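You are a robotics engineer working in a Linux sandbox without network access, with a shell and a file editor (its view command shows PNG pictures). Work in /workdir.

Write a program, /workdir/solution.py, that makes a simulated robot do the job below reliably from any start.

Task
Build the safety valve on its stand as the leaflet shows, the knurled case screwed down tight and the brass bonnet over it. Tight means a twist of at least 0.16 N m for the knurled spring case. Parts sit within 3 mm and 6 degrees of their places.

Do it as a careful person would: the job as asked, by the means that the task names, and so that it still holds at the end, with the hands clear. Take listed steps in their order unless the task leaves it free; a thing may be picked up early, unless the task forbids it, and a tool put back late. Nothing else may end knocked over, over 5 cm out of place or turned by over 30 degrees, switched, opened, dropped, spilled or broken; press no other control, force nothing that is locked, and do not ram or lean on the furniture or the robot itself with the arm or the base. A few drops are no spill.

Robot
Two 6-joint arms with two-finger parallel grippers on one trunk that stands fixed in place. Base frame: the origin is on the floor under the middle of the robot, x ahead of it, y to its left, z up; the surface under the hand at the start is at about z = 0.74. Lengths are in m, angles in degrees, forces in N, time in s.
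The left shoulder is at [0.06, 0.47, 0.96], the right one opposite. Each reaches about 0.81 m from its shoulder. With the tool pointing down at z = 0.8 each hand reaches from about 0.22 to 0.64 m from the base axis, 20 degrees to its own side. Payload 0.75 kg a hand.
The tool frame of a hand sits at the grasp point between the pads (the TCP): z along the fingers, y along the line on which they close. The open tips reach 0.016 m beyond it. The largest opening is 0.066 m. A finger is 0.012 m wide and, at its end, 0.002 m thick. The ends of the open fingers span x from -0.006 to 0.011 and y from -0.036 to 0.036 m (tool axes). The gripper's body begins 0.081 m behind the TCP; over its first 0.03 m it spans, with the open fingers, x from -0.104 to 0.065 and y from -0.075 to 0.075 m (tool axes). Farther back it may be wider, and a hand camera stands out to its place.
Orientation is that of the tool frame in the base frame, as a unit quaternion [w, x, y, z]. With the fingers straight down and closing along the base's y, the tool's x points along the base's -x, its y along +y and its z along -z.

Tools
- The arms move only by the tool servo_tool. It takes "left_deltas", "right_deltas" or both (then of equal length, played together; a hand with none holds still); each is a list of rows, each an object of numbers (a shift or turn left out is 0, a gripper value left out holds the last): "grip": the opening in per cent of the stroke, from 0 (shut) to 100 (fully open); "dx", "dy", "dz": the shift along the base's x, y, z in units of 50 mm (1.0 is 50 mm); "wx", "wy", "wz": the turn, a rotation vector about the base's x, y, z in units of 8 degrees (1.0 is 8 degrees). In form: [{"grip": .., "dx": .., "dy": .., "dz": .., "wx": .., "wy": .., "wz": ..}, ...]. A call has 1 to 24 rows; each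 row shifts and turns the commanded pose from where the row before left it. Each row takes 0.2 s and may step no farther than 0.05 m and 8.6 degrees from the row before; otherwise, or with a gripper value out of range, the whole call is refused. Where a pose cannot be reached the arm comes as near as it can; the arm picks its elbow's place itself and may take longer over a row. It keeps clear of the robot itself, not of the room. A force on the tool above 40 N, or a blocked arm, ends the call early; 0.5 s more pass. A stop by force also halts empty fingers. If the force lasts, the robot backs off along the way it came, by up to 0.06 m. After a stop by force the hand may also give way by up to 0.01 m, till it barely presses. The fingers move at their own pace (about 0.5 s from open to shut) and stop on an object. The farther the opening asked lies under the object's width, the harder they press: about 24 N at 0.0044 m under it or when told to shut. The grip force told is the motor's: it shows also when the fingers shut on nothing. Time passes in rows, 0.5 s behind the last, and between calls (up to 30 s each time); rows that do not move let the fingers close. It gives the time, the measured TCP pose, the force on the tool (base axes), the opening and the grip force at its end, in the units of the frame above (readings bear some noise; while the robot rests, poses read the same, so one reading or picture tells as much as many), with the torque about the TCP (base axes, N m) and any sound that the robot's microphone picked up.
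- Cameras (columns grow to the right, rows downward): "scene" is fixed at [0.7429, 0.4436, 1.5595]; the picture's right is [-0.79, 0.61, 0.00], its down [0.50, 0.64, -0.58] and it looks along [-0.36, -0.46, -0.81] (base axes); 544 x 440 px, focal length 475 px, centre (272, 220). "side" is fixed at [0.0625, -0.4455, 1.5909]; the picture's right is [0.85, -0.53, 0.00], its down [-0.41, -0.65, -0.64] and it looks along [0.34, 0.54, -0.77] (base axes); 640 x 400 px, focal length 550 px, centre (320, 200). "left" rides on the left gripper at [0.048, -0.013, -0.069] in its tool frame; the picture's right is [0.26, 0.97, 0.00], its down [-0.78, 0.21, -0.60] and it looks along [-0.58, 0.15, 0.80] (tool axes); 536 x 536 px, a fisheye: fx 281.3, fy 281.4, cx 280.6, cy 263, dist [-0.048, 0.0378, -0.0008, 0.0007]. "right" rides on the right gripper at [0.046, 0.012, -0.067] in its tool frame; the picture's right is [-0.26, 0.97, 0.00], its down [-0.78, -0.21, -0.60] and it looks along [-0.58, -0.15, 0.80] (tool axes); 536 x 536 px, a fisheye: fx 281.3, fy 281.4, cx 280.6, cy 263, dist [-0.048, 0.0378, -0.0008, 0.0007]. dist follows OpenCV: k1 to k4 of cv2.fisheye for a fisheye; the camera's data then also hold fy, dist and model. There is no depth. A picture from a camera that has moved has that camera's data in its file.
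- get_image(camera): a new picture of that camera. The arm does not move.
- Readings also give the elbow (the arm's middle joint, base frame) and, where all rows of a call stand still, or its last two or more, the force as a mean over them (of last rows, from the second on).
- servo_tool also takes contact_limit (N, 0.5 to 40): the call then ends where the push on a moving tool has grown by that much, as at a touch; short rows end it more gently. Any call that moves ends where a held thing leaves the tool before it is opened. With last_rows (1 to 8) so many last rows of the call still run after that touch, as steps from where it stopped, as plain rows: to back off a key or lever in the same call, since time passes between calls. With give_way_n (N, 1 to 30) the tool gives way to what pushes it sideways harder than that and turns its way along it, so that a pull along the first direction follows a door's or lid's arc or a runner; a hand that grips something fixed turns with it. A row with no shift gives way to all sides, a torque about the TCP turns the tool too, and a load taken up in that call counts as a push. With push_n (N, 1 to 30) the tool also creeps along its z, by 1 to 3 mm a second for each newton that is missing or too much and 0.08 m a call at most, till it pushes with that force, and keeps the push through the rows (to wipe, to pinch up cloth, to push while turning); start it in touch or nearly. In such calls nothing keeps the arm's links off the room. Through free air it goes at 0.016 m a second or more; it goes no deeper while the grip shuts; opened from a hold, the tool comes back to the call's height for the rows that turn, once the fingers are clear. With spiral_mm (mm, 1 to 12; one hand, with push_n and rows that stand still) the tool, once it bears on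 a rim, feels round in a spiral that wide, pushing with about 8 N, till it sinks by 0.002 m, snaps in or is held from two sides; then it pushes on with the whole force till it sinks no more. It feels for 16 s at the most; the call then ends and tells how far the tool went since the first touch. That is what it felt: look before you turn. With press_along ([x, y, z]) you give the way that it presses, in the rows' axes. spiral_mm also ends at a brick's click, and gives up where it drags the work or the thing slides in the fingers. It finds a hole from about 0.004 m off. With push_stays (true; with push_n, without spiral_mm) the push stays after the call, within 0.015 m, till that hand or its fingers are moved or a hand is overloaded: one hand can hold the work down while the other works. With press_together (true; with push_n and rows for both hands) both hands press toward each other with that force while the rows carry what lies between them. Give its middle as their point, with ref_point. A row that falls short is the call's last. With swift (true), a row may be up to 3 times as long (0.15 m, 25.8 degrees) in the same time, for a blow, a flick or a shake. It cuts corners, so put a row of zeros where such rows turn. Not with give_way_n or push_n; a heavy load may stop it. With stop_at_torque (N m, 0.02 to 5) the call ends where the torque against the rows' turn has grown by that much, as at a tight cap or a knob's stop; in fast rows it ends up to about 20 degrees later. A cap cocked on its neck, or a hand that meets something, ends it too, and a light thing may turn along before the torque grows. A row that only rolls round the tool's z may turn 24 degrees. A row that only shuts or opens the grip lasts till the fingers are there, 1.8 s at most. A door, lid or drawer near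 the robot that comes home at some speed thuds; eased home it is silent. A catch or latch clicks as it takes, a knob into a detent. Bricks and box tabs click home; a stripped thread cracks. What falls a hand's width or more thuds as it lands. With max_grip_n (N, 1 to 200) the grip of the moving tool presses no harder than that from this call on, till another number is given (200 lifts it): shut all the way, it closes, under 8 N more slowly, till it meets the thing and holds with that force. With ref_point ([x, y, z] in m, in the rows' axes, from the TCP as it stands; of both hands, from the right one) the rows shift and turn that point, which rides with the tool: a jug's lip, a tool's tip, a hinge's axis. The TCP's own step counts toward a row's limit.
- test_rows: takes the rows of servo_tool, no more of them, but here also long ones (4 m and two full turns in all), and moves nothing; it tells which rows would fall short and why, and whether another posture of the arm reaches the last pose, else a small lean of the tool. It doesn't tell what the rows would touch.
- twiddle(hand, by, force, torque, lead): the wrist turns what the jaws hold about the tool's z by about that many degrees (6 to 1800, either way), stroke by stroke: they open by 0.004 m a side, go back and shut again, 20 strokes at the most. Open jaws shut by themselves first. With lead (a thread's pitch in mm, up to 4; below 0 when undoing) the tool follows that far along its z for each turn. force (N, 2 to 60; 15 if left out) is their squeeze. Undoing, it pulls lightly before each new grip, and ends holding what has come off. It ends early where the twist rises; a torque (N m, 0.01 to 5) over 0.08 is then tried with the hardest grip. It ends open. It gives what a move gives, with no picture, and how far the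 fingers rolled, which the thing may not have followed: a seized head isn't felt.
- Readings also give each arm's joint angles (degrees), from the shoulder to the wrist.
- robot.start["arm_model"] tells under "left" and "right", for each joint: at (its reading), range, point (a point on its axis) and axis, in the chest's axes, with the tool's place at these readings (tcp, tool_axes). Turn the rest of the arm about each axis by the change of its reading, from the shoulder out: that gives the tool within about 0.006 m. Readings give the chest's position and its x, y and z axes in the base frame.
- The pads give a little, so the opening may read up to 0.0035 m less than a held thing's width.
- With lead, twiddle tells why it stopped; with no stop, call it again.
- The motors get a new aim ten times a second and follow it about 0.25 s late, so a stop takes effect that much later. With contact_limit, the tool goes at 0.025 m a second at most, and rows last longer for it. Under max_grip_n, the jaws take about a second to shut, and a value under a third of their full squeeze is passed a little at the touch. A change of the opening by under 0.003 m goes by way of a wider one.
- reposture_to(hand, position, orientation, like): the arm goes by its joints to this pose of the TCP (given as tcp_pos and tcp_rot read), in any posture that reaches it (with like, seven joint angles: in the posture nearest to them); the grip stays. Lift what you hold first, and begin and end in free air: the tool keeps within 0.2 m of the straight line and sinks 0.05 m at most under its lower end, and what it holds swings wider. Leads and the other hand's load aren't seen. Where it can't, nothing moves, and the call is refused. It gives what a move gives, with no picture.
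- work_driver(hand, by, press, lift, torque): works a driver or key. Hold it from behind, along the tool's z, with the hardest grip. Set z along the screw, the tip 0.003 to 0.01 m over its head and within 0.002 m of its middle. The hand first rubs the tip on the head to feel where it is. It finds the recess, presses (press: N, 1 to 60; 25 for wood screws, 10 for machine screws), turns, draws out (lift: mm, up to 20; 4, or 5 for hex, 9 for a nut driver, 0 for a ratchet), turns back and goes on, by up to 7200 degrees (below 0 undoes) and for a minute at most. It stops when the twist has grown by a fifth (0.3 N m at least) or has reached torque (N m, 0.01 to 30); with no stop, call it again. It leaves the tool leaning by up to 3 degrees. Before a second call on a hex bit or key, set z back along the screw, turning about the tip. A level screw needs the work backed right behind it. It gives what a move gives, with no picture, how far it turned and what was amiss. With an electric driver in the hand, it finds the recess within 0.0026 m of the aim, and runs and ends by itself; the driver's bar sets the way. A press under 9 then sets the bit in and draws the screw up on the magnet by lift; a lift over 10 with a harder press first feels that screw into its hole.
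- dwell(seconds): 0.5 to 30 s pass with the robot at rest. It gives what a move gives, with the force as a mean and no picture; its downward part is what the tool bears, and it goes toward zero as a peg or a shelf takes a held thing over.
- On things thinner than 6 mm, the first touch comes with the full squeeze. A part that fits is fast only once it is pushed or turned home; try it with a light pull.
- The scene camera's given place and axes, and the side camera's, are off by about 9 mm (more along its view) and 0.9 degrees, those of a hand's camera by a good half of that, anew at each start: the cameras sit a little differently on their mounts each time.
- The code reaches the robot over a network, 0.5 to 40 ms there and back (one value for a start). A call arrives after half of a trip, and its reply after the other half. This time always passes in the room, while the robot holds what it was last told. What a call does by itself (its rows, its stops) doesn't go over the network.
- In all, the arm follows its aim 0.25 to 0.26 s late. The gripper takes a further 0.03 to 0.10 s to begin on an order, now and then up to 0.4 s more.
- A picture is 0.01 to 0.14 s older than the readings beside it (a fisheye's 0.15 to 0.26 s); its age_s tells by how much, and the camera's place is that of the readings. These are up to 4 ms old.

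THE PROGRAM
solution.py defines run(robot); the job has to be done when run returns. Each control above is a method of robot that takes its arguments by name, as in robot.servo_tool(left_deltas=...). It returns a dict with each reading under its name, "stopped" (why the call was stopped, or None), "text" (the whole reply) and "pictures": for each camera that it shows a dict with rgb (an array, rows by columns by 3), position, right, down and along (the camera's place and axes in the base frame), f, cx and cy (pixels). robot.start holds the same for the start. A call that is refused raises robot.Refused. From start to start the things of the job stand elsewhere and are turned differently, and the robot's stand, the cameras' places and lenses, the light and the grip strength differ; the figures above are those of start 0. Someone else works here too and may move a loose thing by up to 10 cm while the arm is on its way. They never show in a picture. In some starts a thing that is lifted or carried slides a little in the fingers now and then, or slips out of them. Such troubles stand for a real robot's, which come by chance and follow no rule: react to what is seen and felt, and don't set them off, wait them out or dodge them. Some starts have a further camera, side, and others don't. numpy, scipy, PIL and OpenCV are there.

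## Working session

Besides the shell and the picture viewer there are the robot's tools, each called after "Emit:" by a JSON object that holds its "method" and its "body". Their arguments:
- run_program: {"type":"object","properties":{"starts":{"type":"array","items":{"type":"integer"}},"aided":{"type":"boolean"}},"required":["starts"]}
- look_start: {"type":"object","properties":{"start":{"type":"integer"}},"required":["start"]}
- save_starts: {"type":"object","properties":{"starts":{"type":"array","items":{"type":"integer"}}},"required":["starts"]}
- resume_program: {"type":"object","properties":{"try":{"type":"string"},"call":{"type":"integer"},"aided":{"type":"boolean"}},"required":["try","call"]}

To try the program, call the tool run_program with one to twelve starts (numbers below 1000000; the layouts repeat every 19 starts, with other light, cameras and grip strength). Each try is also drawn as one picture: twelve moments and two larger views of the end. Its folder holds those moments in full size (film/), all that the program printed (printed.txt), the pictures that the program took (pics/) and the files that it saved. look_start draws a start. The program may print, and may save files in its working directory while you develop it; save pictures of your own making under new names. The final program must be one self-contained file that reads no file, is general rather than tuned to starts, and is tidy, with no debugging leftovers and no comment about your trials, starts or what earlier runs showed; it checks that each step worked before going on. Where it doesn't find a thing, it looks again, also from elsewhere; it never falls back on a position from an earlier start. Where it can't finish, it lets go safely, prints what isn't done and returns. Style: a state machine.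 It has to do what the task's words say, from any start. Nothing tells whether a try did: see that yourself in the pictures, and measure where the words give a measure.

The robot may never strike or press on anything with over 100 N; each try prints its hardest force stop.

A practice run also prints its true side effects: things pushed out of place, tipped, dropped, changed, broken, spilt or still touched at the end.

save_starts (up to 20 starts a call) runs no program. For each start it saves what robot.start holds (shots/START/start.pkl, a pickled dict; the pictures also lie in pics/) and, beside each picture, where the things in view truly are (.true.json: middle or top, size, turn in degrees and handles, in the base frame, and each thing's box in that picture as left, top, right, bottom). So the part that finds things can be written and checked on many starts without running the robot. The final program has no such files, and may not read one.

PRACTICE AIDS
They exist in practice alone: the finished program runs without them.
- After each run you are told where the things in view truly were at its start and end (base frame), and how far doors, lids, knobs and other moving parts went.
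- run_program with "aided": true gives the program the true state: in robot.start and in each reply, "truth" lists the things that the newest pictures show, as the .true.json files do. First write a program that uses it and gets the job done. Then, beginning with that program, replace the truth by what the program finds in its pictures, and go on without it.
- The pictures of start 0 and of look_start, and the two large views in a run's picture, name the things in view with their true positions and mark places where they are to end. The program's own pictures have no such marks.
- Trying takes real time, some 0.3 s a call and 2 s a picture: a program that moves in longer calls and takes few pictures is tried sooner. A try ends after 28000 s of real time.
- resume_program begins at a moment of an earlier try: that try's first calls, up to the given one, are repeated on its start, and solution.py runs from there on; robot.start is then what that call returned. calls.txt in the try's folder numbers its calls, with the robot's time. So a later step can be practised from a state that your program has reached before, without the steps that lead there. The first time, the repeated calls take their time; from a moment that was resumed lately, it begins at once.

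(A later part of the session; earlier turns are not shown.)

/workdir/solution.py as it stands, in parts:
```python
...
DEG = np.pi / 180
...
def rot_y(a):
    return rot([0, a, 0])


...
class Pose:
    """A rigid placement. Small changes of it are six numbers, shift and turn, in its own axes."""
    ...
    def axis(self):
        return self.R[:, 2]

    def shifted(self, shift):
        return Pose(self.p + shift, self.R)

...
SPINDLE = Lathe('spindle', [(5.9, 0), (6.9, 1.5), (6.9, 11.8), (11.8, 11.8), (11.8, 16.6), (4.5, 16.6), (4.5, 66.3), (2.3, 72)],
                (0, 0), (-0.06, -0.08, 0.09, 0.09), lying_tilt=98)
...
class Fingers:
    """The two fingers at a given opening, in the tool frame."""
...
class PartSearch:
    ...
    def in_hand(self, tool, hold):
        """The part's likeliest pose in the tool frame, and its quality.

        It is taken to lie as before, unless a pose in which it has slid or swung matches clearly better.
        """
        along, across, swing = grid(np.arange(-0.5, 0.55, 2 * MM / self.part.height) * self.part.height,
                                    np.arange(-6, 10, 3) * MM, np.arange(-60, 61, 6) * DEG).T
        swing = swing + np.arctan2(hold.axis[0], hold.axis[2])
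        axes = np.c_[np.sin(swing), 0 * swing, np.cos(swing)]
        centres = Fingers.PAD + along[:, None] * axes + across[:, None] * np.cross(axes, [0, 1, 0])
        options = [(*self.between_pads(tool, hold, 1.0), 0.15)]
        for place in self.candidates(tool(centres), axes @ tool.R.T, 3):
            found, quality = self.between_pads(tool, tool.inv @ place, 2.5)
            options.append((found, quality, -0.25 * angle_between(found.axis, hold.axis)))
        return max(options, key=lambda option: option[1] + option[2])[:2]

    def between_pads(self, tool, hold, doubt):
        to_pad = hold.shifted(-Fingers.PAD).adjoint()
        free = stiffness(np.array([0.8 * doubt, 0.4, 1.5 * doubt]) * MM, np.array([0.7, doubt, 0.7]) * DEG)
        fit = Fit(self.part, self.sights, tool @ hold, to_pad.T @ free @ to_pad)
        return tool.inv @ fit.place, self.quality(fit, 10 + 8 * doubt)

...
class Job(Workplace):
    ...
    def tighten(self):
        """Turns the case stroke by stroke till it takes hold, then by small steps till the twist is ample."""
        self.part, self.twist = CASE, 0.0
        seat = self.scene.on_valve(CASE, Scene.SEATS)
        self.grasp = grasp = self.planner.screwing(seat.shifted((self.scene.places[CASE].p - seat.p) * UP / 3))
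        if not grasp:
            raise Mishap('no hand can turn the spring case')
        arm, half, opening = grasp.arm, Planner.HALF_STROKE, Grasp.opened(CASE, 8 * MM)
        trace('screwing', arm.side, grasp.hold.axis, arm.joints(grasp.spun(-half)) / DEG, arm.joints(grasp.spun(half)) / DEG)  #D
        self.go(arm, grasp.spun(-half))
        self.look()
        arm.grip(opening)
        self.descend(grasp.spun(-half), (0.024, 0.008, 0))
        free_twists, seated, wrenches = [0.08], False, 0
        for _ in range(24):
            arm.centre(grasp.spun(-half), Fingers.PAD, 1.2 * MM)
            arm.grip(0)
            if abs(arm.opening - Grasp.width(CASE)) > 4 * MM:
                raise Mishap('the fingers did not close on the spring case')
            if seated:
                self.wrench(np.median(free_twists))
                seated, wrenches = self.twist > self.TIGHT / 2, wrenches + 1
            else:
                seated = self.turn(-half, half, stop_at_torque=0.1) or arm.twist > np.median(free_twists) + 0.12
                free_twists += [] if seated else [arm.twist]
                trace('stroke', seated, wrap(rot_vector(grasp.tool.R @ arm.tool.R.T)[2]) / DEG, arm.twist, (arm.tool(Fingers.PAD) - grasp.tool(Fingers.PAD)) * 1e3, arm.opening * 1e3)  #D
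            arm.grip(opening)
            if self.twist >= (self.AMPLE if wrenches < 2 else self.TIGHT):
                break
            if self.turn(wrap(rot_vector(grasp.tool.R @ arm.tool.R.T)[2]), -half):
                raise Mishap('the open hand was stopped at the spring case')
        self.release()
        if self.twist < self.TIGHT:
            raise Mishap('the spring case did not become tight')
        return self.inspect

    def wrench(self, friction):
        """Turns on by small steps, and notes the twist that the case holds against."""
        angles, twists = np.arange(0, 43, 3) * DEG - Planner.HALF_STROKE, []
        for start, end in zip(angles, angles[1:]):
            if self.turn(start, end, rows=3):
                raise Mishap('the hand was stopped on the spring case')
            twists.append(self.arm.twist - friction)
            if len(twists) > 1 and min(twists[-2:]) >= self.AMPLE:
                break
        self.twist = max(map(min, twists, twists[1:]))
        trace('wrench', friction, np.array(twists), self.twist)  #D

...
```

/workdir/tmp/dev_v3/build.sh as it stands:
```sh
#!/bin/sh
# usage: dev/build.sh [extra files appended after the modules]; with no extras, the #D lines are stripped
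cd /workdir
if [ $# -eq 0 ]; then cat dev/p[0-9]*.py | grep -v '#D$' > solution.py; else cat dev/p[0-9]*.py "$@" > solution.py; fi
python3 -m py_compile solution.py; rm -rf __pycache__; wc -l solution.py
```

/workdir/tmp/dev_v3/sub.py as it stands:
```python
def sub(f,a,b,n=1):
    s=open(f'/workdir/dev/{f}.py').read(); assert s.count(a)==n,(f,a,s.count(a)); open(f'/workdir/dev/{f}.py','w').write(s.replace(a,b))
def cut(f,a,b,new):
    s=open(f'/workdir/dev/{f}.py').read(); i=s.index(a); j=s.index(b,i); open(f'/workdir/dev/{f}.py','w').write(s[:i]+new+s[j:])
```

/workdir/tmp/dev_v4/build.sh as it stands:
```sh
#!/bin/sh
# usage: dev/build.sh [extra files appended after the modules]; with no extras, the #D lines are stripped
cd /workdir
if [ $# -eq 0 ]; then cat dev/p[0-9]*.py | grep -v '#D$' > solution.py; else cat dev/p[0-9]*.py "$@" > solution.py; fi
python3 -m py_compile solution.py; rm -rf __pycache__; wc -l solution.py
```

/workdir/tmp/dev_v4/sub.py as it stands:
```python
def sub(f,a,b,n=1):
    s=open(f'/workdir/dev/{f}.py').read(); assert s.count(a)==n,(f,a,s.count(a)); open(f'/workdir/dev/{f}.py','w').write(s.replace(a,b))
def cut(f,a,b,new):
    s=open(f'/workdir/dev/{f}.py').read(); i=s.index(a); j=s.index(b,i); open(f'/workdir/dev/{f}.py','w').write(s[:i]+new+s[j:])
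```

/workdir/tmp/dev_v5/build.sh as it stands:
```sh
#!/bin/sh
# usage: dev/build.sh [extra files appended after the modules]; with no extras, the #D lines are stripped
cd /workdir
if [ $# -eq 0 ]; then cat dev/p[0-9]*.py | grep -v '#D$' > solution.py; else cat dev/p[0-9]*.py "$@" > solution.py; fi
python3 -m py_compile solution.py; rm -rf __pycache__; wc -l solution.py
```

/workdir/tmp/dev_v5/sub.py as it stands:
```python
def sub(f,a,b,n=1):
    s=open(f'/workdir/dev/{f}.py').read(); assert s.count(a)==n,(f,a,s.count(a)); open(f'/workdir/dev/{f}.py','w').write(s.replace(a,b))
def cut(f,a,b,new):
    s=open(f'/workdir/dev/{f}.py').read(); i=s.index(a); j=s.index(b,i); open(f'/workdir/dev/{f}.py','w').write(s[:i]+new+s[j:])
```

```bash
cd /workdir; cat dev/p7_plan.py
```

```text
# ---------------------------------------------------------------- what is known about the table

class Scene:
    """The stand, the leaflet and the parts, as they were last seen."""
    # The height of each part's foot, in mm: where the close fit begins, where it comes to rest, and where it belongs.
    ENTRIES = {SPINDLE: 36, SPRING: 96, COLLAR: 96, CASE: 40, BONNET: 86}
    LANDINGS = {SPINDLE: 24, SPRING: 41, COLLAR: 71, CASE: 30.2, BONNET: 24}
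    SEATS = {**LANDINGS, CASE: 24.2}
    # How far above its landing a part is well enough engaged to be let go.
    SLACKS = {SPINDLE: 7, SPRING: 12, COLLAR: 12, CASE: 2, BONNET: 12}

    def __init__(self):
        self.calibration, self.leaflet, self.places, self.bare = Calibration(), None, {}, np.zeros((0, 3))

    @property
    def stand(self):
        return self.calibration.stand

    def on_valve(self, part, heights=LANDINGS):
        return self.stand @ Pose(UP * (heights[part] * MM + part.height / 2))

    def floor(self, point):
        return TABLE_Z + BENCH.floor(self.stand.inv(point))

    def parts(self, without=None):
        return [(part, place) for part, place in self.places.items() if part is not without]

    def distance(self, points, without=None):
        """How far each point is from the robot's trunk and everything on the table."""
        solids = [(TRUNK, Pose()), (BENCH, self.stand)] + self.parts(without) + [(LEAFLET, self.leaflet)] * (self.leaflet is not None)
        return np.min([solid.distance(place.inv(points)) for solid, place in solids], 0)

    @staticmethod
    def detour(spots, start):
        """How far spots are from a point. Being near the table's edge, where a part could roll off, counts as farther."""
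        return np.linalg.norm((spots - start)[..., :2], axis=-1) + 3 * np.maximum(0.29 - spots[..., 0], 0)

    def free_spots(self, part, near):
        """A few places with room for the part, apart from each other, the nearest to a point first."""
        spots = self.bare[self.distance(self.bare + 0.008 * UP) > part.height / 2 + 0.03]
        chosen = []
        for spot in spots[np.argsort(self.detour(spots, near))]:
            if all(np.linalg.norm(spot - other) > 0.06 for other in chosen):
                chosen.append(spot)
        return chosen[:4]


# ---------------------------------------------------------------- planning grasps

@cache
def hand_points(opening):
    """Points on the hand at this opening (tool frame), and the room that each should be given."""
    rows = []
    for back in (0, 4, 9, 15, 22, 30, 40, 50, 60, 72, 86):
        taper = min(back, 70)
        rows += [(x, side * (opening / MM / 2 + y), 16 - back, min(1 + back / 12, 5)) for side in (-1, 1)
                 for x in np.linspace(-2.4 - 0.365 * taper, 7.4 + 0.27 * taper, 3 + back // 25)
                 for y in (0.1 * taper, 2.2 + 0.435 * taper)]
    across = np.linspace(-1, 1, 5)
    rows += [(x, y, z, 6) for x in (-22, 0, 22) for y in np.linspace(-76, 76, 11) for z in (-73, -96)]
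    rows += [(x, 28 * y, z, 5) for x, z in ((38, -76), (53, -69), (65, -78), (56, -91)) for y in across]
    rows += [(x, 31 * y, z, 6) for x, z in ((-40, -115), (-62, -116), (-83, -106), (-104, -95), (-118, -116), (-95, -127)) for y in across]
    rows += [(0, 0, z, 45) for z in (-130, -165, -200)]
    rows = np.array(rows) * MM
    return rows[:, :3], rows[:, 3]


def cheapest(options):
    """Of tuples that begin with a cost, the one that costs least."""
    return min(options, key=lambda option: option[0])


def by_cost(options):
    return sorted((option for option in options if np.isfinite(option[0])), key=lambda option: option[0])


class Grasp:
    """A way to take a part: the arm, the tool's pose, the part's pose in the tool frame and the opening to come with."""
    # Where along each part the pads may go, in mm from its foot. The first, deepest hold is the safest.
    STATIONS = {SPINDLE: (33, 43), SPRING: (13, 20), COLLAR: (4.6,), CASE: (24, 46), BONNET: (34,)}

    def __init__(self, arm, part, station, tool, hold):
        self.arm, self.part, self.station, self.tool, self.hold = arm, part, station, tool, hold
        self.opening = self.tightness = None

    @classmethod
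    def width(cls, part):
        return 2 * np.interp(cls.STATIONS[part][-1] * MM - part.height / 2, *part.profile.T[::-1])

    @classmethod
    def opened(cls, part, gap):
        return min(cls.width(part) + 2 * gap, Arm.STROKE)

    @staticmethod
    def nominal_hold(part, station, slant):
        """The part between the pads, its axis slanted against the fingers about the line on which they close."""
        pad = Fingers.PAD + [0 if part is CASE else 2.5 * MM, 0, 0]
        return Pose(pad, rot_y(np.pi - slant)) @ Pose(UP * (part.height / 2 - station * MM))

    def spun(self, angle):
        """The tool's pose after a clockwise turn about the upright through the part."""
        centre = self.tool(self.hold.p)
        return Pose(centre, rot_z(-angle)) @ Pose(-centre) @ self.tool


class Planner:
    """Chooses poses for the hands that are within reach and clear of everything on the table."""
    OVER_ALL = TABLE_Z + 0.112
    BETWEEN_ARMS = np.array([0.31, 0, TABLE_Z])
    SPINS = np.arange(-180, 180, 15) * DEG
    SLANTS = np.r_[0, 180, np.outer([1, -1], [10, 20, 30, 37, 45, 52, 60, 75, 90, 105, 120, 135, 150]).ravel()] * DEG
    HALF_STROKE = 60 * DEG

    def __init__(self, scene, arms):
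        self.scene, self.arms, self.failed = scene, arms, []

    @staticmethod
    def lift(tool, load=()):
        """How far the tool must rise for the hand and its load to pass over everything."""
        lowest = min([tool(hand_points(0.03)[0])[:, 2].min()]
                     + [(tool @ hold).p[2] - part.rest_height(angle_between((tool @ hold).axis, UP)) for part, hold in load])
        return max(Planner.OVER_ALL - lowest, 0)

    @staticmethod
    def posture(arm, tool):
        """How awkward a pose is for the arm's joints. Infinite where it can't be reached."""
        q = arm.joints(tool)
        if arm.linkage.margin(q) < 0:
            return np.inf
        return (max(0, 62 * DEG - q[2]) / (28 * DEG)) ** 2 + (max(0, 30 * DEG - q[4]) / (20 * DEG)) ** 2 + 0.04 * q[5] ** 2 + 0.15 * q[3] ** 2

    def strain(self, arm, tool, lift):
        """The cost of working in a pose, coming from that much above it. Poses like one that went wrong cost more."""
        failures = sum(np.linalg.norm(tool.p - other.p) < 0.03 and np.linalg.norm(tool.change_to(other)[3:]) < 25 * DEG
                       for other in self.failed)
        return (angle_between(tool.axis, -UP) / (28 * DEG)) ** 2 + (tool.R[2, 1] / 0.25) ** 2 + 3 * failures \
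            + self.posture(arm, tool) + self.posture(arm, tool.shifted(lift * UP))

    def crowding(self, tool, opening, lift, without=None):
        """How tight it is for the hand on its way down to a pose. Infinite where it would touch something."""
        points, room = hand_points(opening)
        points = tool(points)
        if (points[:, 2] - room).min() < TABLE_Z - 0.5 * MM:
            return np.inf
        gap = (self.scene.distance(points, without) - room).min()
        if gap >= 0:
            heights = np.r_[np.arange(0, min(lift, 0.05), 0.005), np.arange(min(lift, 0.05), lift + 0.015, 0.015)]
            gap = (self.scene.distance(points + heights[:, None, None] * UP, without) - room).min()
        return np.inf if gap < 0 else 0.8 * max(0, 1 - gap / 0.006)

    def grasps(self, part, place, stations=None, slants=SLANTS):
        """All the ways to take the part where it is, with their costs, not yet checked for room."""
        tips = hand_points(Grasp.opened(part, 6 * MM))[0][:24]
        found = []
        for axis in [place.axis] if part.handed else [place.axis, -place.axis]:
            pose = axis_pose(place.p, axis)
            for slant, spin in grid(slants, self.SPINS):
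                R = pose.R @ rot_z(spin) @ rot_y(slant - np.pi)
                if R[2, 2] > -np.cos(57 * DEG) or abs(R[2, 1]) > 0.4:
                    continue
                for rank, station in enumerate(stations or Grasp.STATIONS[part]):
                    tool = Pose(pose.p - R @ Grasp.nominal_hold(part, station, slant).p, R)
                    rise = max(0, self.scene.floor(place.p) + 1.3 * MM - tool(tips)[:, 2].min())
                    if rise < 5 * MM:
                        tool = tool.shifted(rise * UP)
                        hold = tool.inv @ pose
                        lift = self.lift(tool, [(part, hold)])
                        found += [(self.strain(arm, tool, lift) + rank, Grasp(arm, part, station, tool, hold)) for arm in self.arms]
        return by_cost(found)

    def make_room(self, grasp, without=None):
        """Chooses the opening to come with, once for each grasp. Returns the cost of the tightness."""
        if grasp.tightness is None:
            lift = self.lift(grasp.tool, [(grasp.part, grasp.hold)])
            for penalty, gap in enumerate(np.array([9, 6, 4, 2.5]) * MM):
                grasp.opening = Grasp.opened(grasp.part, gap)
                grasp.tightness = self.crowding(grasp.tool, grasp.opening, lift, without) + 0.1 * penalty ** 2
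                if np.isfinite(grasp.tightness):
                    break
        return grasp.tightness

    def setting(self, arm, part, hold, goal):
        """The cost of bringing the held part to the goal, and the best pose of the tool for it."""
        options = []
        for spin in self.SPINS:
            tool = goal @ Pose(R=rot_z(spin)) @ axis_pose(hold.p, hold.axis).inv
            if tool.axis[2] < -np.cos(58 * DEG) and abs(tool.R[2, 1]) < 0.3:
                lift = self.lift(tool, [(part, hold)])
                options.append((self.strain(arm, tool, lift), lift, tool))
        best = np.inf, None
        for cost, lift, tool in by_cost(options):
            if cost >= best[0]:
                break
            best = cheapest([best, (cost + self.crowding(tool, Grasp.opened(part, 7 * MM), lift, part), tool)])
        return best

    def transfer(self, grasps, goal, without=None, worst=np.inf):
        """The cost of bringing a part to the goal, and the best of these grasps for it; None where all cost the worst or more."""
        best, settings = (worst, None), {}
        for cost, grasp in grasps:
            if cost >= best[0]:
                break
            key = grasp.arm.side, grasp.station, tuple(np.round(grasp.hold.axis, 2) + 0)
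            if cost + settings.get(key, 0) < best[0] and cost + self.make_room(grasp, without) < best[0]:
                if key not in settings:
                    settings[key] = self.setting(grasp.arm, grasp.part, grasp.hold, goal)[0]
                best = cheapest([best, (cost + settings[key] + grasp.tightness, grasp)])
        return best

    @staticmethod
    def rests(part, spots):
        """The poses in which the part can be put down at these spots."""
        attitudes = [(0, 0)] + [(part.lying_tilt * DEG, turn * DEG) for turn in range(0, 360, 30) if part is not COLLAR]
        return [Pose(spot + UP * part.rest_height(tilt), rot_z(turn) @ rot_y(tilt)) for spot in spots for tilt, turn in attitudes]

    def relay(self, part, grasps, worst):
        """The best of these grasps for bringing a part to a free spot on its way to the valve, and how it is to rest there."""
        best = worst, None, None
        for rest in self.rests(part, self.scene.free_spots(part, self.BETWEEN_ARMS)):
            cost, grasp = self.transfer(grasps, rest, worst=best[0])
            if grasp:
                onward, possible = self.transfer(self.grasps(part, rest), self.scene.on_valve(part), part, best[0] - cost)
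                best = (cost + onward, grasp, rest) if possible else best
        return best[1:]

    def shove(self, part):
        """The best way to push a part to where it has more room: an arm, and its tool's first and last poses."""
        place, options = self.scene.places[part], []
        skin, steps = place(part.rims[:, :3]), np.array([0.012, 0.025, 0.04, 0.055])
        for way in (rot_z(heading)[:, 0] for heading in self.SPINS):
            if self.scene.distance(skin + 1.5 * MM * UP + steps[:, None, None] * way, part).min() <= 0:
                continue
            gain = min(self.scene.distance(place.p + steps[-1] * way + 0.03 * UP, part), 0.06)
            for gap in (0.009, 0.02):
                tip = place.p + way * (((skin - place.p) @ way).min() - gap)
                tip[2] = max(self.scene.floor(tip + step * way) for step in (-0.006, *steps)) + 4 * MM
                for arm in self.arms:
                    for slope, turn in grid([0, 15, 30], range(-135, 136, 45)) * DEG:
                        R = self.leaning(arm, tip, slope, turn)
                        start = Pose(tip - R @ Fingers.TIP, R)
                        cost = self.strain(arm, start, self.lift(start)) + self.posture(arm, start.shifted(way * (gap + steps[-1])))
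                        options.append((cost - 150 * gain, arm, start, [start.shifted(way * (gap + step)) for step in steps]))
        for _, arm, start, onward in by_cost(options):
            if np.isfinite(self.crowding(start, 0.0, self.lift(start))) \
                    and all(np.isfinite(self.crowding(tool, 0.0, self.lift(tool), part)) for tool in onward):
                return arm, start, onward[-1]
        raise Mishap(f'there is no way to take the {part.name}')

    def screwing(self, place):
        """The best grasp for turning the case on the valve: the tool's pose is that of the middle of a stroke."""
        best = np.inf, None
        for cost, grasp in self.grasps(CASE, place, Grasp.STATIONS[CASE][-1:], np.array([0, -12, 12, -20, 20, -30, 30]) * DEG):
            tools = [grasp.spun(share * self.HALF_STROKE) for share in (-1, -0.5, 0.5, 1)]
            lift = self.lift(grasp.tool)
            cost += max(self.strain(grasp.arm, tool, lift) for tool in tools) + 8 * abs(grasp.hold.axis[0])
            if cost < best[0] and abs(grasp.arm.joints(grasp.tool)[5]) < np.pi / 2:
                best = cheapest([best, (cost + max(self.crowding(tool, Grasp.opened(CASE, 8 * MM), lift) for tool in tools), grasp)])
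        return best[1]

    @staticmethod
    def leaning(arm, target, slope, turn):
        """The tool's axes when it points down, leaning away from its shoulder by the slope, and rolled by the turn."""
        return rot_z(np.arctan2(*(target - arm.linkage.shoulder)[1::-1])) @ rot_y(np.pi - slope) @ rot_z(turn)

    def viewpoint(self, arm, target, distance, turn=0, lean=0):
        """A pose from which the hand's camera sees the target under the fingers, or None."""
        points, room = hand_points(Arm.STROKE)
        for slope in (lean + np.arange(0, 41, 8)) * DEG:
            R = self.leaning(arm, target, slope, turn * DEG)
            tool = Pose(target - distance * R[:, 2], R)
            tool = tool.shifted(self.lift(tool) * UP)
            if self.posture(arm, tool) < 0.6 + 0.2 * (slope / (24 * DEG)) ** 2 and (self.scene.distance(tool(points)) - room).min() > 0.005:
                return tool
        return None

    def path(self, arm, target, load=()):
        """Joint aims to a pose above everything: straight up, and then across."""
        here = arm.calibration.tool(arm.linkage, arm.aim)
        points, room = hand_points(Arm.STROKE)
        for extra in (0, 0.02, 0.05):
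            start, end = (arm.joints(tool.shifted((self.lift(tool, load) + extra) * UP)) for tool in (here, target))
            for pull in (None, 0, 0.04, 0.08, 0.14):
                middle = arm.calibration.tool(arm.linkage, (start + end) / 2)
                middle = arm.joints(middle.shifted([-(pull or 0), 0, 2 * self.lift(middle, load)]))
                sweep = arm.sweep(start, end) if pull is None else arm.sweep(start, middle) + arm.sweep(middle, end)
                tools = [arm.calibration.tool(arm.linkage, q) for q in sweep]
                if all(self.lift(tool, load) < 0.005 and (self.scene.distance(tool(points)) - room).min() > 0 for tool in tools):
                    rise = self.lift(here, load) + extra
                    up = arm.line(here.shifted(rise * UP), 0.018) if rise > 0.003 else []
                    return up + sweep + (arm.sweep(end, arm.joints(target)) if extra else [])
        raise Mishap('there is no free way for the hand')
```

```bash
cd /workdir; cat tmp/hv3.py; cat tmp/h2.py; sed -n 1,234p dev/p2_shapes.py
```

```text
exec(open('/workdir/dev/lib.py').read())
D=sum((pickle.load(open(f'tmp/hv{i}.pkl','rb')) for i in (0,1)),[])
P={p.name:p for p in PARTS};res={};ims=[]
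for run,k,name,pic,op,tool,mount,hold,tilt in D:
    if name!='spindle': continue
    part=P[name];tool,mount,hold=Pose(*tool),Pose(*mount),Pose(*hold);v=View(pic,op)
    ps=PartSearch(part,[Sight(v,tool@mount,[(v.fingers,tool)])])
    row=[ps.between_pads(tool,hold,1.0)]
    for sw in (-15,-10,-5,0,5,10,15):
        row.append(ps.between_pads(tool,Pose(Fingers.PAD,rot_y(sw*DEG))@hold.shifted(-Fingers.PAD),2.0))
    e=np.array([angle_between(tool.R@h.axis,UP)/DEG for h,q in row]);e=np.minimum(e,180-e);q=np.array([q for h,q in row])
    b=(q+np.r_[.03,np.zeros(7)]).argmax();tilt=min(tilt,180-tilt)
    res.setdefault(name,[]).append(np.array([e[0],e[b]])-tilt)
    if np.abs(res[name][-1]).max()>2.2:
        print(run,k,'true',tilt,'chosen',e[b].round(1),e.round(0),q)
        if run=='025_start43' or k in (141,):
            for h in (row[0][0],row[b][0]): ims.append(overlay(ps.sights[0],[(part,tool@h)],2.2)[250:900,400:850])
for n,r in res.items(): print(n,len(r),'rms',np.sqrt(np.mean(np.square(r),0)),'median',np.median(np.abs(r),0))
tile(ims,4)
exec(open('/workdir/dev/lib.py').read())
import os
for run in sorted(os.listdir('runs')):
    if run[:3] not in sys.argv[1:] or not os.path.exists(f'runs/{run}/states.pkl'): continue
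    st,L=pickle.load(open(f'runs/{run}/log.pkl','rb'))
    out=[]
    for n,name,d in states(run):
        if name not in('carry','put_aside','insert') or not d['load']: continue
        arm=d['arm'];part,hold=d['load'][0]
        k=max(i for i in range(n) if L[i][0]=='get_image')
        v=View(L[k][2]['pictures'][arm.side],arm.opening)
        s=Sight(v,arm.tool@arm.mount,[(v.fingers,arm.tool)])
        ps=PartSearch(part,[s]); f,q=ps.in_hand(arm.tool,hold)
        out.append(f'{part.name[-6:]}:{q:.2f}')
    print(run,(arm.mount.p*1e3).round(),' '.join(out),flush=True)

# ---------------------------------------------------------------- shapes

ANY_EDGE = (0.0, 0.0, 0.0)
TO_BRIGHT = (0.58, 0.58, 0.58)
TO_DARK = (-0.58, -0.58, -0.58)
TO_GREEN = (-0.41, 0.82, -0.41)
FROM_BROWN = (-0.71, 0.0, 0.71)


def edge_rows(points, tangents, cue):
    """Edge samples: place, direction, and the change of colour expected toward their right."""
    return np.hstack([points, np.broadcast_to(tangents, points.shape), np.broadcast_to(cue, points.shape)])


def circle(radius, height, cue=ANY_EDGE, centre=(0, 0), count=48):
    a = (np.arange(count) + 0.5) * 2 * np.pi / count
    points = np.c_[centre[0] + radius * np.cos(a), centre[1] + radius * np.sin(a), np.full(count, height)]
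    return edge_rows(points * MM, np.c_[-np.sin(a), np.cos(a), 0 * a], cue)


def line(start, end, cue=ANY_EDGE, spacing=3.0):
    start, end = np.array(start, float), np.array(end, float)
    count = max(2, round(np.linalg.norm(end - start) / spacing))
    share = (np.arange(count)[:, None] + 1) / (count + 1)
    return edge_rows((start + (end - start) * share) * MM, unit(end - start), cue)


def rectangle(x0, x1, y0, y1):
    corners = [(x0, y0), (x1, y0), (x1, y1), (x0, y1)]
    return list(zip(corners, corners[1:] + corners[:1]))


def slab_span(start, step, low, high):
    step = np.where(np.abs(step) < 1e-12, 1e-12, step)
    a, b = (low - start) / step, (high - start) / step
    return np.minimum(a, b), np.maximum(a, b)


class Solid:
    """Cylinders (radius, from, to) on the z axis and boxes (x0, x1, y0, y1, z0, z1), in mm."""
    FRINGE = 0.0

    def __init__(self, cylinders=(), boxes=()):
        self.cylinders = np.reshape(cylinders, (-1, 3)) * MM
        self.boxes = np.reshape(boxes, (-1, 3, 2)) * MM

    def hides(self, points, eye, grow=0.0):
        """Whether the solid lies between each point and the eye."""
        step = eye - points
        hidden = np.zeros(points.shape[:-1], bool)
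        a = np.maximum((step[..., :2] ** 2).sum(-1), 1e-12)
        nearest = -(points[..., :2] * step[..., :2]).sum(-1) / a
        miss = (points[..., :2] ** 2).sum(-1) - a * nearest ** 2
        for radius, low, high in self.cylinders:
            half = np.sqrt(np.maximum((radius + grow) ** 2 - miss, 0) / a)
            enter, leave = slab_span(points[..., 2], step[..., 2], low - grow, high + grow)
            hidden |= np.maximum(np.maximum(enter, nearest - half), 0) < np.minimum(np.minimum(leave, nearest + half), 1)
        for box in self.boxes:
            enter, leave = slab_span(points, step, box[:, 0] - grow, box[:, 1] + grow)
            hidden |= np.maximum(enter.max(-1), 0) < np.minimum(leave.min(-1), 1)
        return hidden

    def distance(self, points):
        gaps = [np.hypot(np.maximum(np.hypot(points[..., 0], points[..., 1]) - radius, 0),
                         np.maximum(np.maximum(low - points[..., 2], points[..., 2] - high), 0))
                for radius, low, high in self.cylinders]
        gaps += [np.linalg.norm(np.maximum(np.maximum(box[:, 0] - points, points - box[:, 1]), 0), axis=-1)
                 for box in self.boxes]
        return np.min(gaps, 0)

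    def box_edges(self, eye, cue):
        """The outline of the boxes against the table."""
        rows = []
        for (x0, x1), (y0, y1), (z0, z1) in self.boxes / MM:
            for a, b in rectangle(x0, x1, y0, y1):
                outward = unit(np.array([b[1] - a[1], a[0] - b[0]]))
                z = z0 if outward @ (eye[:2] / MM - a) > 0 else z1
                rows.append(line((*a, z), (*b, z), cue, 4.0))
        return np.vstack(rows)


class Bench(Solid):
    """The stand with the valve's base, and the rack fixed beside it. The origin is on the table under the valve."""
    MARKS = np.vstack([line((*a, 10.1), (*b, 10.1), TO_DARK) for a, b in rectangle(-45.5, -34.3, -37.1, 37.1)]
                      + [circle(3.9, 9.8, TO_DARK, (i * 37, j * 49), 12) for i in (-1, 1) for j in (-1, 1)]
                      + [circle(30.1, 23.3, FROM_BROWN), circle(14.8, 36, count=24), circle(7.5, 34, TO_BRIGHT, count=20)]
                      + [circle(3.9, 13.8, TO_DARK, centre, 12) for centre in ((60, 138), (-100, 182))]
                      + [circle(7.7, 14, TO_BRIGHT, (35, 160), 16)])

    def __init__(self):
        super().__init__([(25, 10, 18), (30.1, 20.3, 23.3), (14.8, 23.3, 34)],
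                         [(-47.8, 47.8, -59.8, 59.8, 0, 10), (-110.2, 70.2, 128, 192, 0, 14)])

    def outline(self, eye):
        rows = np.vstack([self.box_edges(eye, TO_GREEN), self.MARKS])
        return rows[~self.hides(rows[:, :3], eye, -0.5 * MM)]

    def floor(self, points):
        """The height of the table, plate, flange or rack under each point."""
        inside = ((points[..., None, :2] > self.boxes[:, :2, 0]) & (points[..., None, :2] < self.boxes[:, :2, 1])).all(-1)
        on_flange = np.abs(np.linalg.norm(points[..., :2], axis=-1) - 0.025) < 0.005
        return np.where(on_flange, self.cylinders[1, 2], (inside * self.boxes[:, 2, 1]).max(-1))


class Leaflet:
    """The leaning card. The origin is the middle of its lower edge, x points under it."""
    HALF_WIDTH, SLOPE = 0.21, unit(np.array([0.193, 0, 0.265]))

    def distance(self, points):
        return np.max([points @ np.cross(self.SLOPE, [0, 1, 0]), np.abs(points[..., 1]) - self.HALF_WIDTH - 0.02,
                       points[..., 2] - 0.27], 0) - 0.005


LEAFLET = Leaflet()
BENCH = Bench()
TRUNK = Solid(boxes=[(-300, 182, -620, 620, 700, 843), (-20, 130, 400, 540, 843, 1010), (-20, 130, -540, -400, 843, 1010)])


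class Lathe(Solid):
    """A turned part: its outer profile (radius, height) from foot to top and the radii of the holes in its ends, in mm.

    The origin is in the middle of the axis.
    """

    def __init__(self, name, profile, holes, colour, handed=True, lying_tilt=90):
        self.name, self.colour, self.handed, self.lying_tilt = name, colour, handed, lying_tilt
        profile = np.array(profile, float)
        half = profile[-1, 1] / 2
        self.profile = (profile - [0, half]) * MM
        self.height, self.radius = 2 * half * MM, self.profile[:, 0].max()
        self.turn_step = 10 if half > 20 else 20
        self.holes = [(end, radius * MM, circle(radius, end * half, TO_BRIGHT, count=int(12 + radius)))
                      for end, radius in zip((-1, 1), holes) if radius]
        steps = np.diff(self.profile, axis=0)
        self.normals = np.vstack([(0, -1), unit(steps[:, ::-1] * [1, -1]), (0, 1)])
        slices = []
        for (r0, z0), (r1, z1) in zip(profile, profile[1:]):
            cuts = np.linspace(0, 1, 2 + int(abs(r1 - r0) / 1.5))
            slices += [(min(r0 + (r1 - r0) * a, r0 + (r1 - r0) * b), z0 - half + (z1 - z0) * a, z0 - half + (z1 - z0) * b)
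                       for a, b in zip(cuts, cuts[1:]) if z1 > z0]
        super().__init__(slices)
        corners = [i for i in range(len(profile)) if self.normals[i, 0] * self.normals[i + 1, 1] > self.normals[i, 1] * self.normals[i + 1, 0]]
        counts = [int(10 + 2 * profile[i, 0]) for i in corners]
        self.rims = np.vstack([circle(*self.profile[i] / MM, count=n) for i, n in zip(corners, counts)])
        self.rim_corner = np.repeat(corners, counts)
        counts = np.round(steps[:, 1] / (1.7 * MM)).astype(int)
        self.flank_face = np.repeat(np.arange(len(steps)), counts)
        self.flanks = self.profile[self.flank_face] + steps[self.flank_face] * np.concatenate([(np.arange(n) + 0.5) / n for n in counts if n])[:, None]

    def silhouette(self, eye):
        """Points and directions of the outline, with the background to their right."""
        points, tangents = self.rims[:, :3], self.rims[:, 3:6]
        radial = np.cross(tangents, UP)
        below, above = (radial * self.normals[self.rim_corner + k, :1] + UP * self.normals[self.rim_corner + k, 1:] for k in (0, 1))
        on_rim = (below * (eye - points)).sum(1) * (above * (eye - points)).sum(1) < 0
        pieces = [np.hstack([points, tangents, below + above])[on_rim]]
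        normal = self.normals[self.flank_face + 1]
        cosine = (self.flanks[:, 0] - normal[:, 1] / normal[:, 0] * (eye[2] - self.flanks[:, 1])) / max(np.hypot(*eye[:2]), 1e-9)
        grazed = np.abs(cosine) < 1
        flanks, normal = self.flanks[grazed], normal[grazed]
        for side in (-1, 1):
            turn = np.arctan2(eye[1], eye[0]) + side * np.arccos(cosine[grazed])
            radial = np.c_[np.cos(turn), np.sin(turn), 0 * turn]
            pieces.append(np.hstack([radial * flanks[:, :1] + UP * flanks[:, 1:], UP * normal[:, :1] - radial * normal[:, 1:],
                                     radial * normal[:, :1] + UP * normal[:, 1:]]))
        points, tangents, outward = np.split(np.vstack(pieces), 3, axis=1)
        tangents = tangents * np.sign((np.cross(tangents, eye - points) * outward).sum(1, keepdims=True))
        free = ~self.hides(points + 0.3 * MM * unit(outward) - 2 * (eye - points), eye)
        return points[free], tangents[free]

    @cached_property
    def stencils(self):
        """For an eye toward +x at every 10 degrees of elevation: outline points and their outward normals."""
        stencils = []
        for elevation in np.clip(np.arange(-90, 91, 10), -88, 88) * DEG:
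            eye = 0.22 * np.array([np.cos(elevation), 0, np.sin(elevation)])
            points, tangents = self.silhouette(eye)
            flat = np.cross(points, unit(eye))
            chosen = [0]
            while len(chosen) < 28:
                chosen.append(np.linalg.norm(flat[:, None] - flat[chosen], axis=-1).min(1).argmax())
            stencils.append((points[chosen], unit(np.cross(tangents, eye - points))[chosen]))
        return np.array(stencils)

    def rest_height(self, tilt):
        """The height of the middle over the surface that the part touches at this tilt."""
        return (self.profile[:, 0] * np.sin(tilt) - self.profile[:, 1] * np.cos(tilt)).max()

    def outline(self, eye):
        rows = [edge_rows(*self.silhouette(eye), ANY_EDGE)]
        rows += [ring * np.r_[1, 1, 1, end, end, end, 1, 1, 1] for end, _, ring in self.holes
                 if end * unit(eye - ring[0, 2] * UP)[2] > 0.3]
        return np.vstack(rows)


SPINDLE = Lathe('spindle', [(5.9, 0), (6.9, 1.5), (6.9, 11.8), (11.8, 11.8), (11.8, 16.6), (4.5, 16.6), (4.5, 66.3), (2.3, 72)],
                (0, 0), (-0.06, -0.08, 0.09, 0.09), lying_tilt=98)
SPRING = Lathe('spring', [(6.7, 0), (8.1, 1.4), (8.1, 28.6), (6.7, 30)], (0, 0), (-0.28, 0.1, 0.13, 0.14), handed=False)
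COLLAR = Lathe('collar', [(10.6, 0), (11.3, 0.7), (11.3, 8.5), (10.6, 9.2)], (5.5, 5.5), (0.32, -0.35, 0.15, 0.2), handed=False)
CASE = Lathe('spring case', [(19.1, 0), (19.1, 35.5), (19.9, 37), (19.9, 58), (18.3, 61)], (15.5, 5.45), (0.08, -0.38, 0.17, 0.14))
BONNET = Lathe('bonnet', [(29, 0), (29, 1), (24.1, 9.1), (23.9, 67.3), (28, 75.6), (28, 76.6)], (0, 0), (0.0, -0.54, 0.17, 0.19))
PARTS = (SPINDLE, SPRING, COLLAR, CASE, BONNET)


class Fingers:
    """The two fingers at a given opening, in the tool frame."""
    TIP, PAD = UP * 0.016, UP * 0.01
    FRINGE = 0.8 * MM
    EDGES = np.vstack([line((14.65, 17.85, -20), (7.7, 2.8, 14.6), TO_BRIGHT, 1.6),
                       line((6.7, 0, 16), (-1.7, 0, 16), TO_BRIGHT, 1.2),
                       line((-2.6, 0.05, 15.5), (-22.7, 5.7, -40), TO_BRIGHT, 2.4)])
    PIECES = [ConvexHull(np.array(corners) * MM).equations for corners in (
        [(x, y, 16) for x in (-2.4, 7.4) for y in (0, 2.2)]
        + [(-28.5, 7, -56), (-28.5, 30, -56), (22, 33.5, -56), (27, 6, -56)],
        [(x, y, z) for x, y in ((-28.5, 7), (-28.5, 34), (21, 34), (27, 7)) for z in (-55, -70)])]

    def __init__(self, width):
        self.half = width / 2

    def outline(self, eye):
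        rows = self.EDGES + np.r_[0, self.half, np.zeros(7)]
        return np.vstack([rows, rows * [1, -1, 1, -1, 1, -1, 1, 1, 1]])

    def hides(self, points, eye, grow=0.0):
        hidden = np.zeros(points.shape[:-1], bool)
        for side in (1, -1):
            start, end = (np.asarray(p) * [1, side, 1] - [0, self.half, 0] for p in (points, eye))
            for planes in self.PIECES:
                out, rate = start @ planes[:, :3].T + planes[:, 3] - grow, (end - start) @ planes[:, :3].T
                cross = -out / np.where(np.abs(rate) < 1e-12, 1e-12, rate)
                hidden |= np.where(rate < 0, cross, 0).max(-1) < np.where(rate >= 0, cross, 1).min(-1)
        return hidden
```

```bash
cd /workdir; cat > tmp/e.py <<'EOF'
exec(open('/workdir/dev/sub.py').read())
sub('p5_find',"""        options = [(*self.between_pads(tool, hold, 1.0), 0.15)]
""","""        options = [(*self.between_pads(tool, hold, 1.0), 0.15)]
        if self.part is SPINDLE:
            swung = [Pose(Fingers.PAD, rot_y(angle * DEG)) @ hold.shifted(-Fingers.PAD) for angle in range(-15, 16, 5)]
            options += [(*self.between_pads(tool, start, 2.0), 0.12) for start in swung]
""")
sub('p9_job',"""        free_twists, seated, wrenches = [0.08], False, 0
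""","""        free_twists, seated, wrenches = [0.08], False, 0
        ample = self.AMPLE + 0.6 * abs(grasp.hold.axis[0])
""")
sub('p9_job',"self.wrench(np.median(free_twists))","self.wrench(max(np.median(free_twists), 0.05), ample)")
sub('p9_job',"if self.twist >= (self.AMPLE if wrenches < 2 else self.TIGHT):","if self.twist >= (ample if wrenches < 2 else self.TIGHT):")
sub('p9_job',"    def wrench(self, friction):","    def wrench(self, friction, ample):")
sub('p9_job',"min(twists[-2:]) >= self.AMPLE:","min(twists[-2:]) >= ample:")
sub('p9_job','''        """Turns the case stroke by stroke till it takes hold, then by small steps till the twist is ample."""
''','''        """Turns the case stroke by stroke till it takes hold, then by small steps till the twist is ample.

        A leaning hand feels the twist through more joints and less surely, so it asks for more.
        """
''')
EOF
python3 tmp/e.py; dev/build.sh; grep -n "trace\|#D" solution.py; cp solution.py tmp/final_v6.py; mkdir -p tmp/dev_v6; cp dev/p[0-9]*.py tmp/dev_v6/; sed -n 1,113p solution.py
```

```text
1843 solution.py
"""Builds the safety valve on its stand: spindle, spring, collar, spring case, bonnet.

The hand cameras are the measuring instruments. Each is calibrated on its own fingers, each arm on
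the stand, and every part is located by fitting its outline to the edges in the pictures.
"""
from copy import copy
from functools import cache, cached_property

import cv2
import numpy as np
from scipy.spatial import ConvexHull
from scipy.spatial.transform import Rotation

MM = 1e-3
DEG = np.pi / 180
TABLE_Z = 0.74
UP = np.array([0.0, 0.0, 1.0])


# ---------------------------------------------------------------- geometry

def unit(v):
    return v / np.maximum(np.linalg.norm(v, axis=-1, keepdims=True), 1e-12)


def rot(vector):
    return cv2.Rodrigues(np.array(vector, float))[0]


def rot_vector(R):
    return Rotation.from_matrix(R).as_rotvec()


def rot_x(a):
    return rot([a, 0, 0])


def rot_y(a):
    return rot([0, a, 0])


def rot_z(a):
    return rot([0, 0, a])


def rot_between(a, b):
    """The least rotation that takes the unit vector a to b."""
    axis = np.cross(a, b)
    if np.linalg.norm(axis) < 1e-9:
        axis = np.cross(a, np.roll(a, 1) * [1, -1, 2])
    return rot(unit(axis) * angle_between(a, b))


def angle_between(a, b):
    return np.arctan2(np.linalg.norm(np.cross(a, b)), np.dot(a, b))


def wrap(a):
    return (a + np.pi) % (2 * np.pi) - np.pi


def skew(v):
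    return np.array([[0, -v[2], v[1]], [v[2], 0, -v[0]], [-v[1], v[0], 0]])


class Pose:
    """A rigid placement. Small changes of it are six numbers, shift and turn, in its own axes."""

    def __init__(self, p=(0, 0, 0), R=np.eye(3)):
        self.p, self.R = np.array(p, float), np.array(R, float)

    def __matmul__(self, other):
        return Pose(self.p + self.R @ other.p, self.R @ other.R)

    def __call__(self, points):
        return np.asarray(points) @ self.R.T + self.p

    @property
    def inv(self):
        return Pose(-self.p @ self.R, self.R.T)

    @property
    def axis(self):
        return self.R[:, 2]

    def shifted(self, shift):
        return Pose(self.p + shift, self.R)

    def changed(self, change):
        return self @ Pose(change[:3], rot(change[3:]))

    def change_to(self, other):
        step = self.inv @ other
        return np.r_[step.p, rot_vector(step.R)]

    def adjoint(self):
        """Takes a small change in this frame's axes to the same change in its parent's."""
        return np.block([[self.R, skew(self.p) @ self.R], [np.zeros((3, 3)), self.R]])


def axis_pose(centre, axis):
    """A pose with the given z axis and a level y axis."""
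    return Pose(centre, rot_z(np.arctan2(axis[1], axis[0])) @ rot_y(angle_between(axis, UP)))


def grid(*ranges):
    return np.stack(np.meshgrid(*ranges, indexing='ij'), -1).reshape(-1, len(ranges))


def stiffness(shift, turn):
    """The information matrix of a pose known to these standard deviations."""
    return np.diag(1 / np.r_[np.broadcast_to(shift, 3), np.broadcast_to(turn, 3)] ** 2)
```

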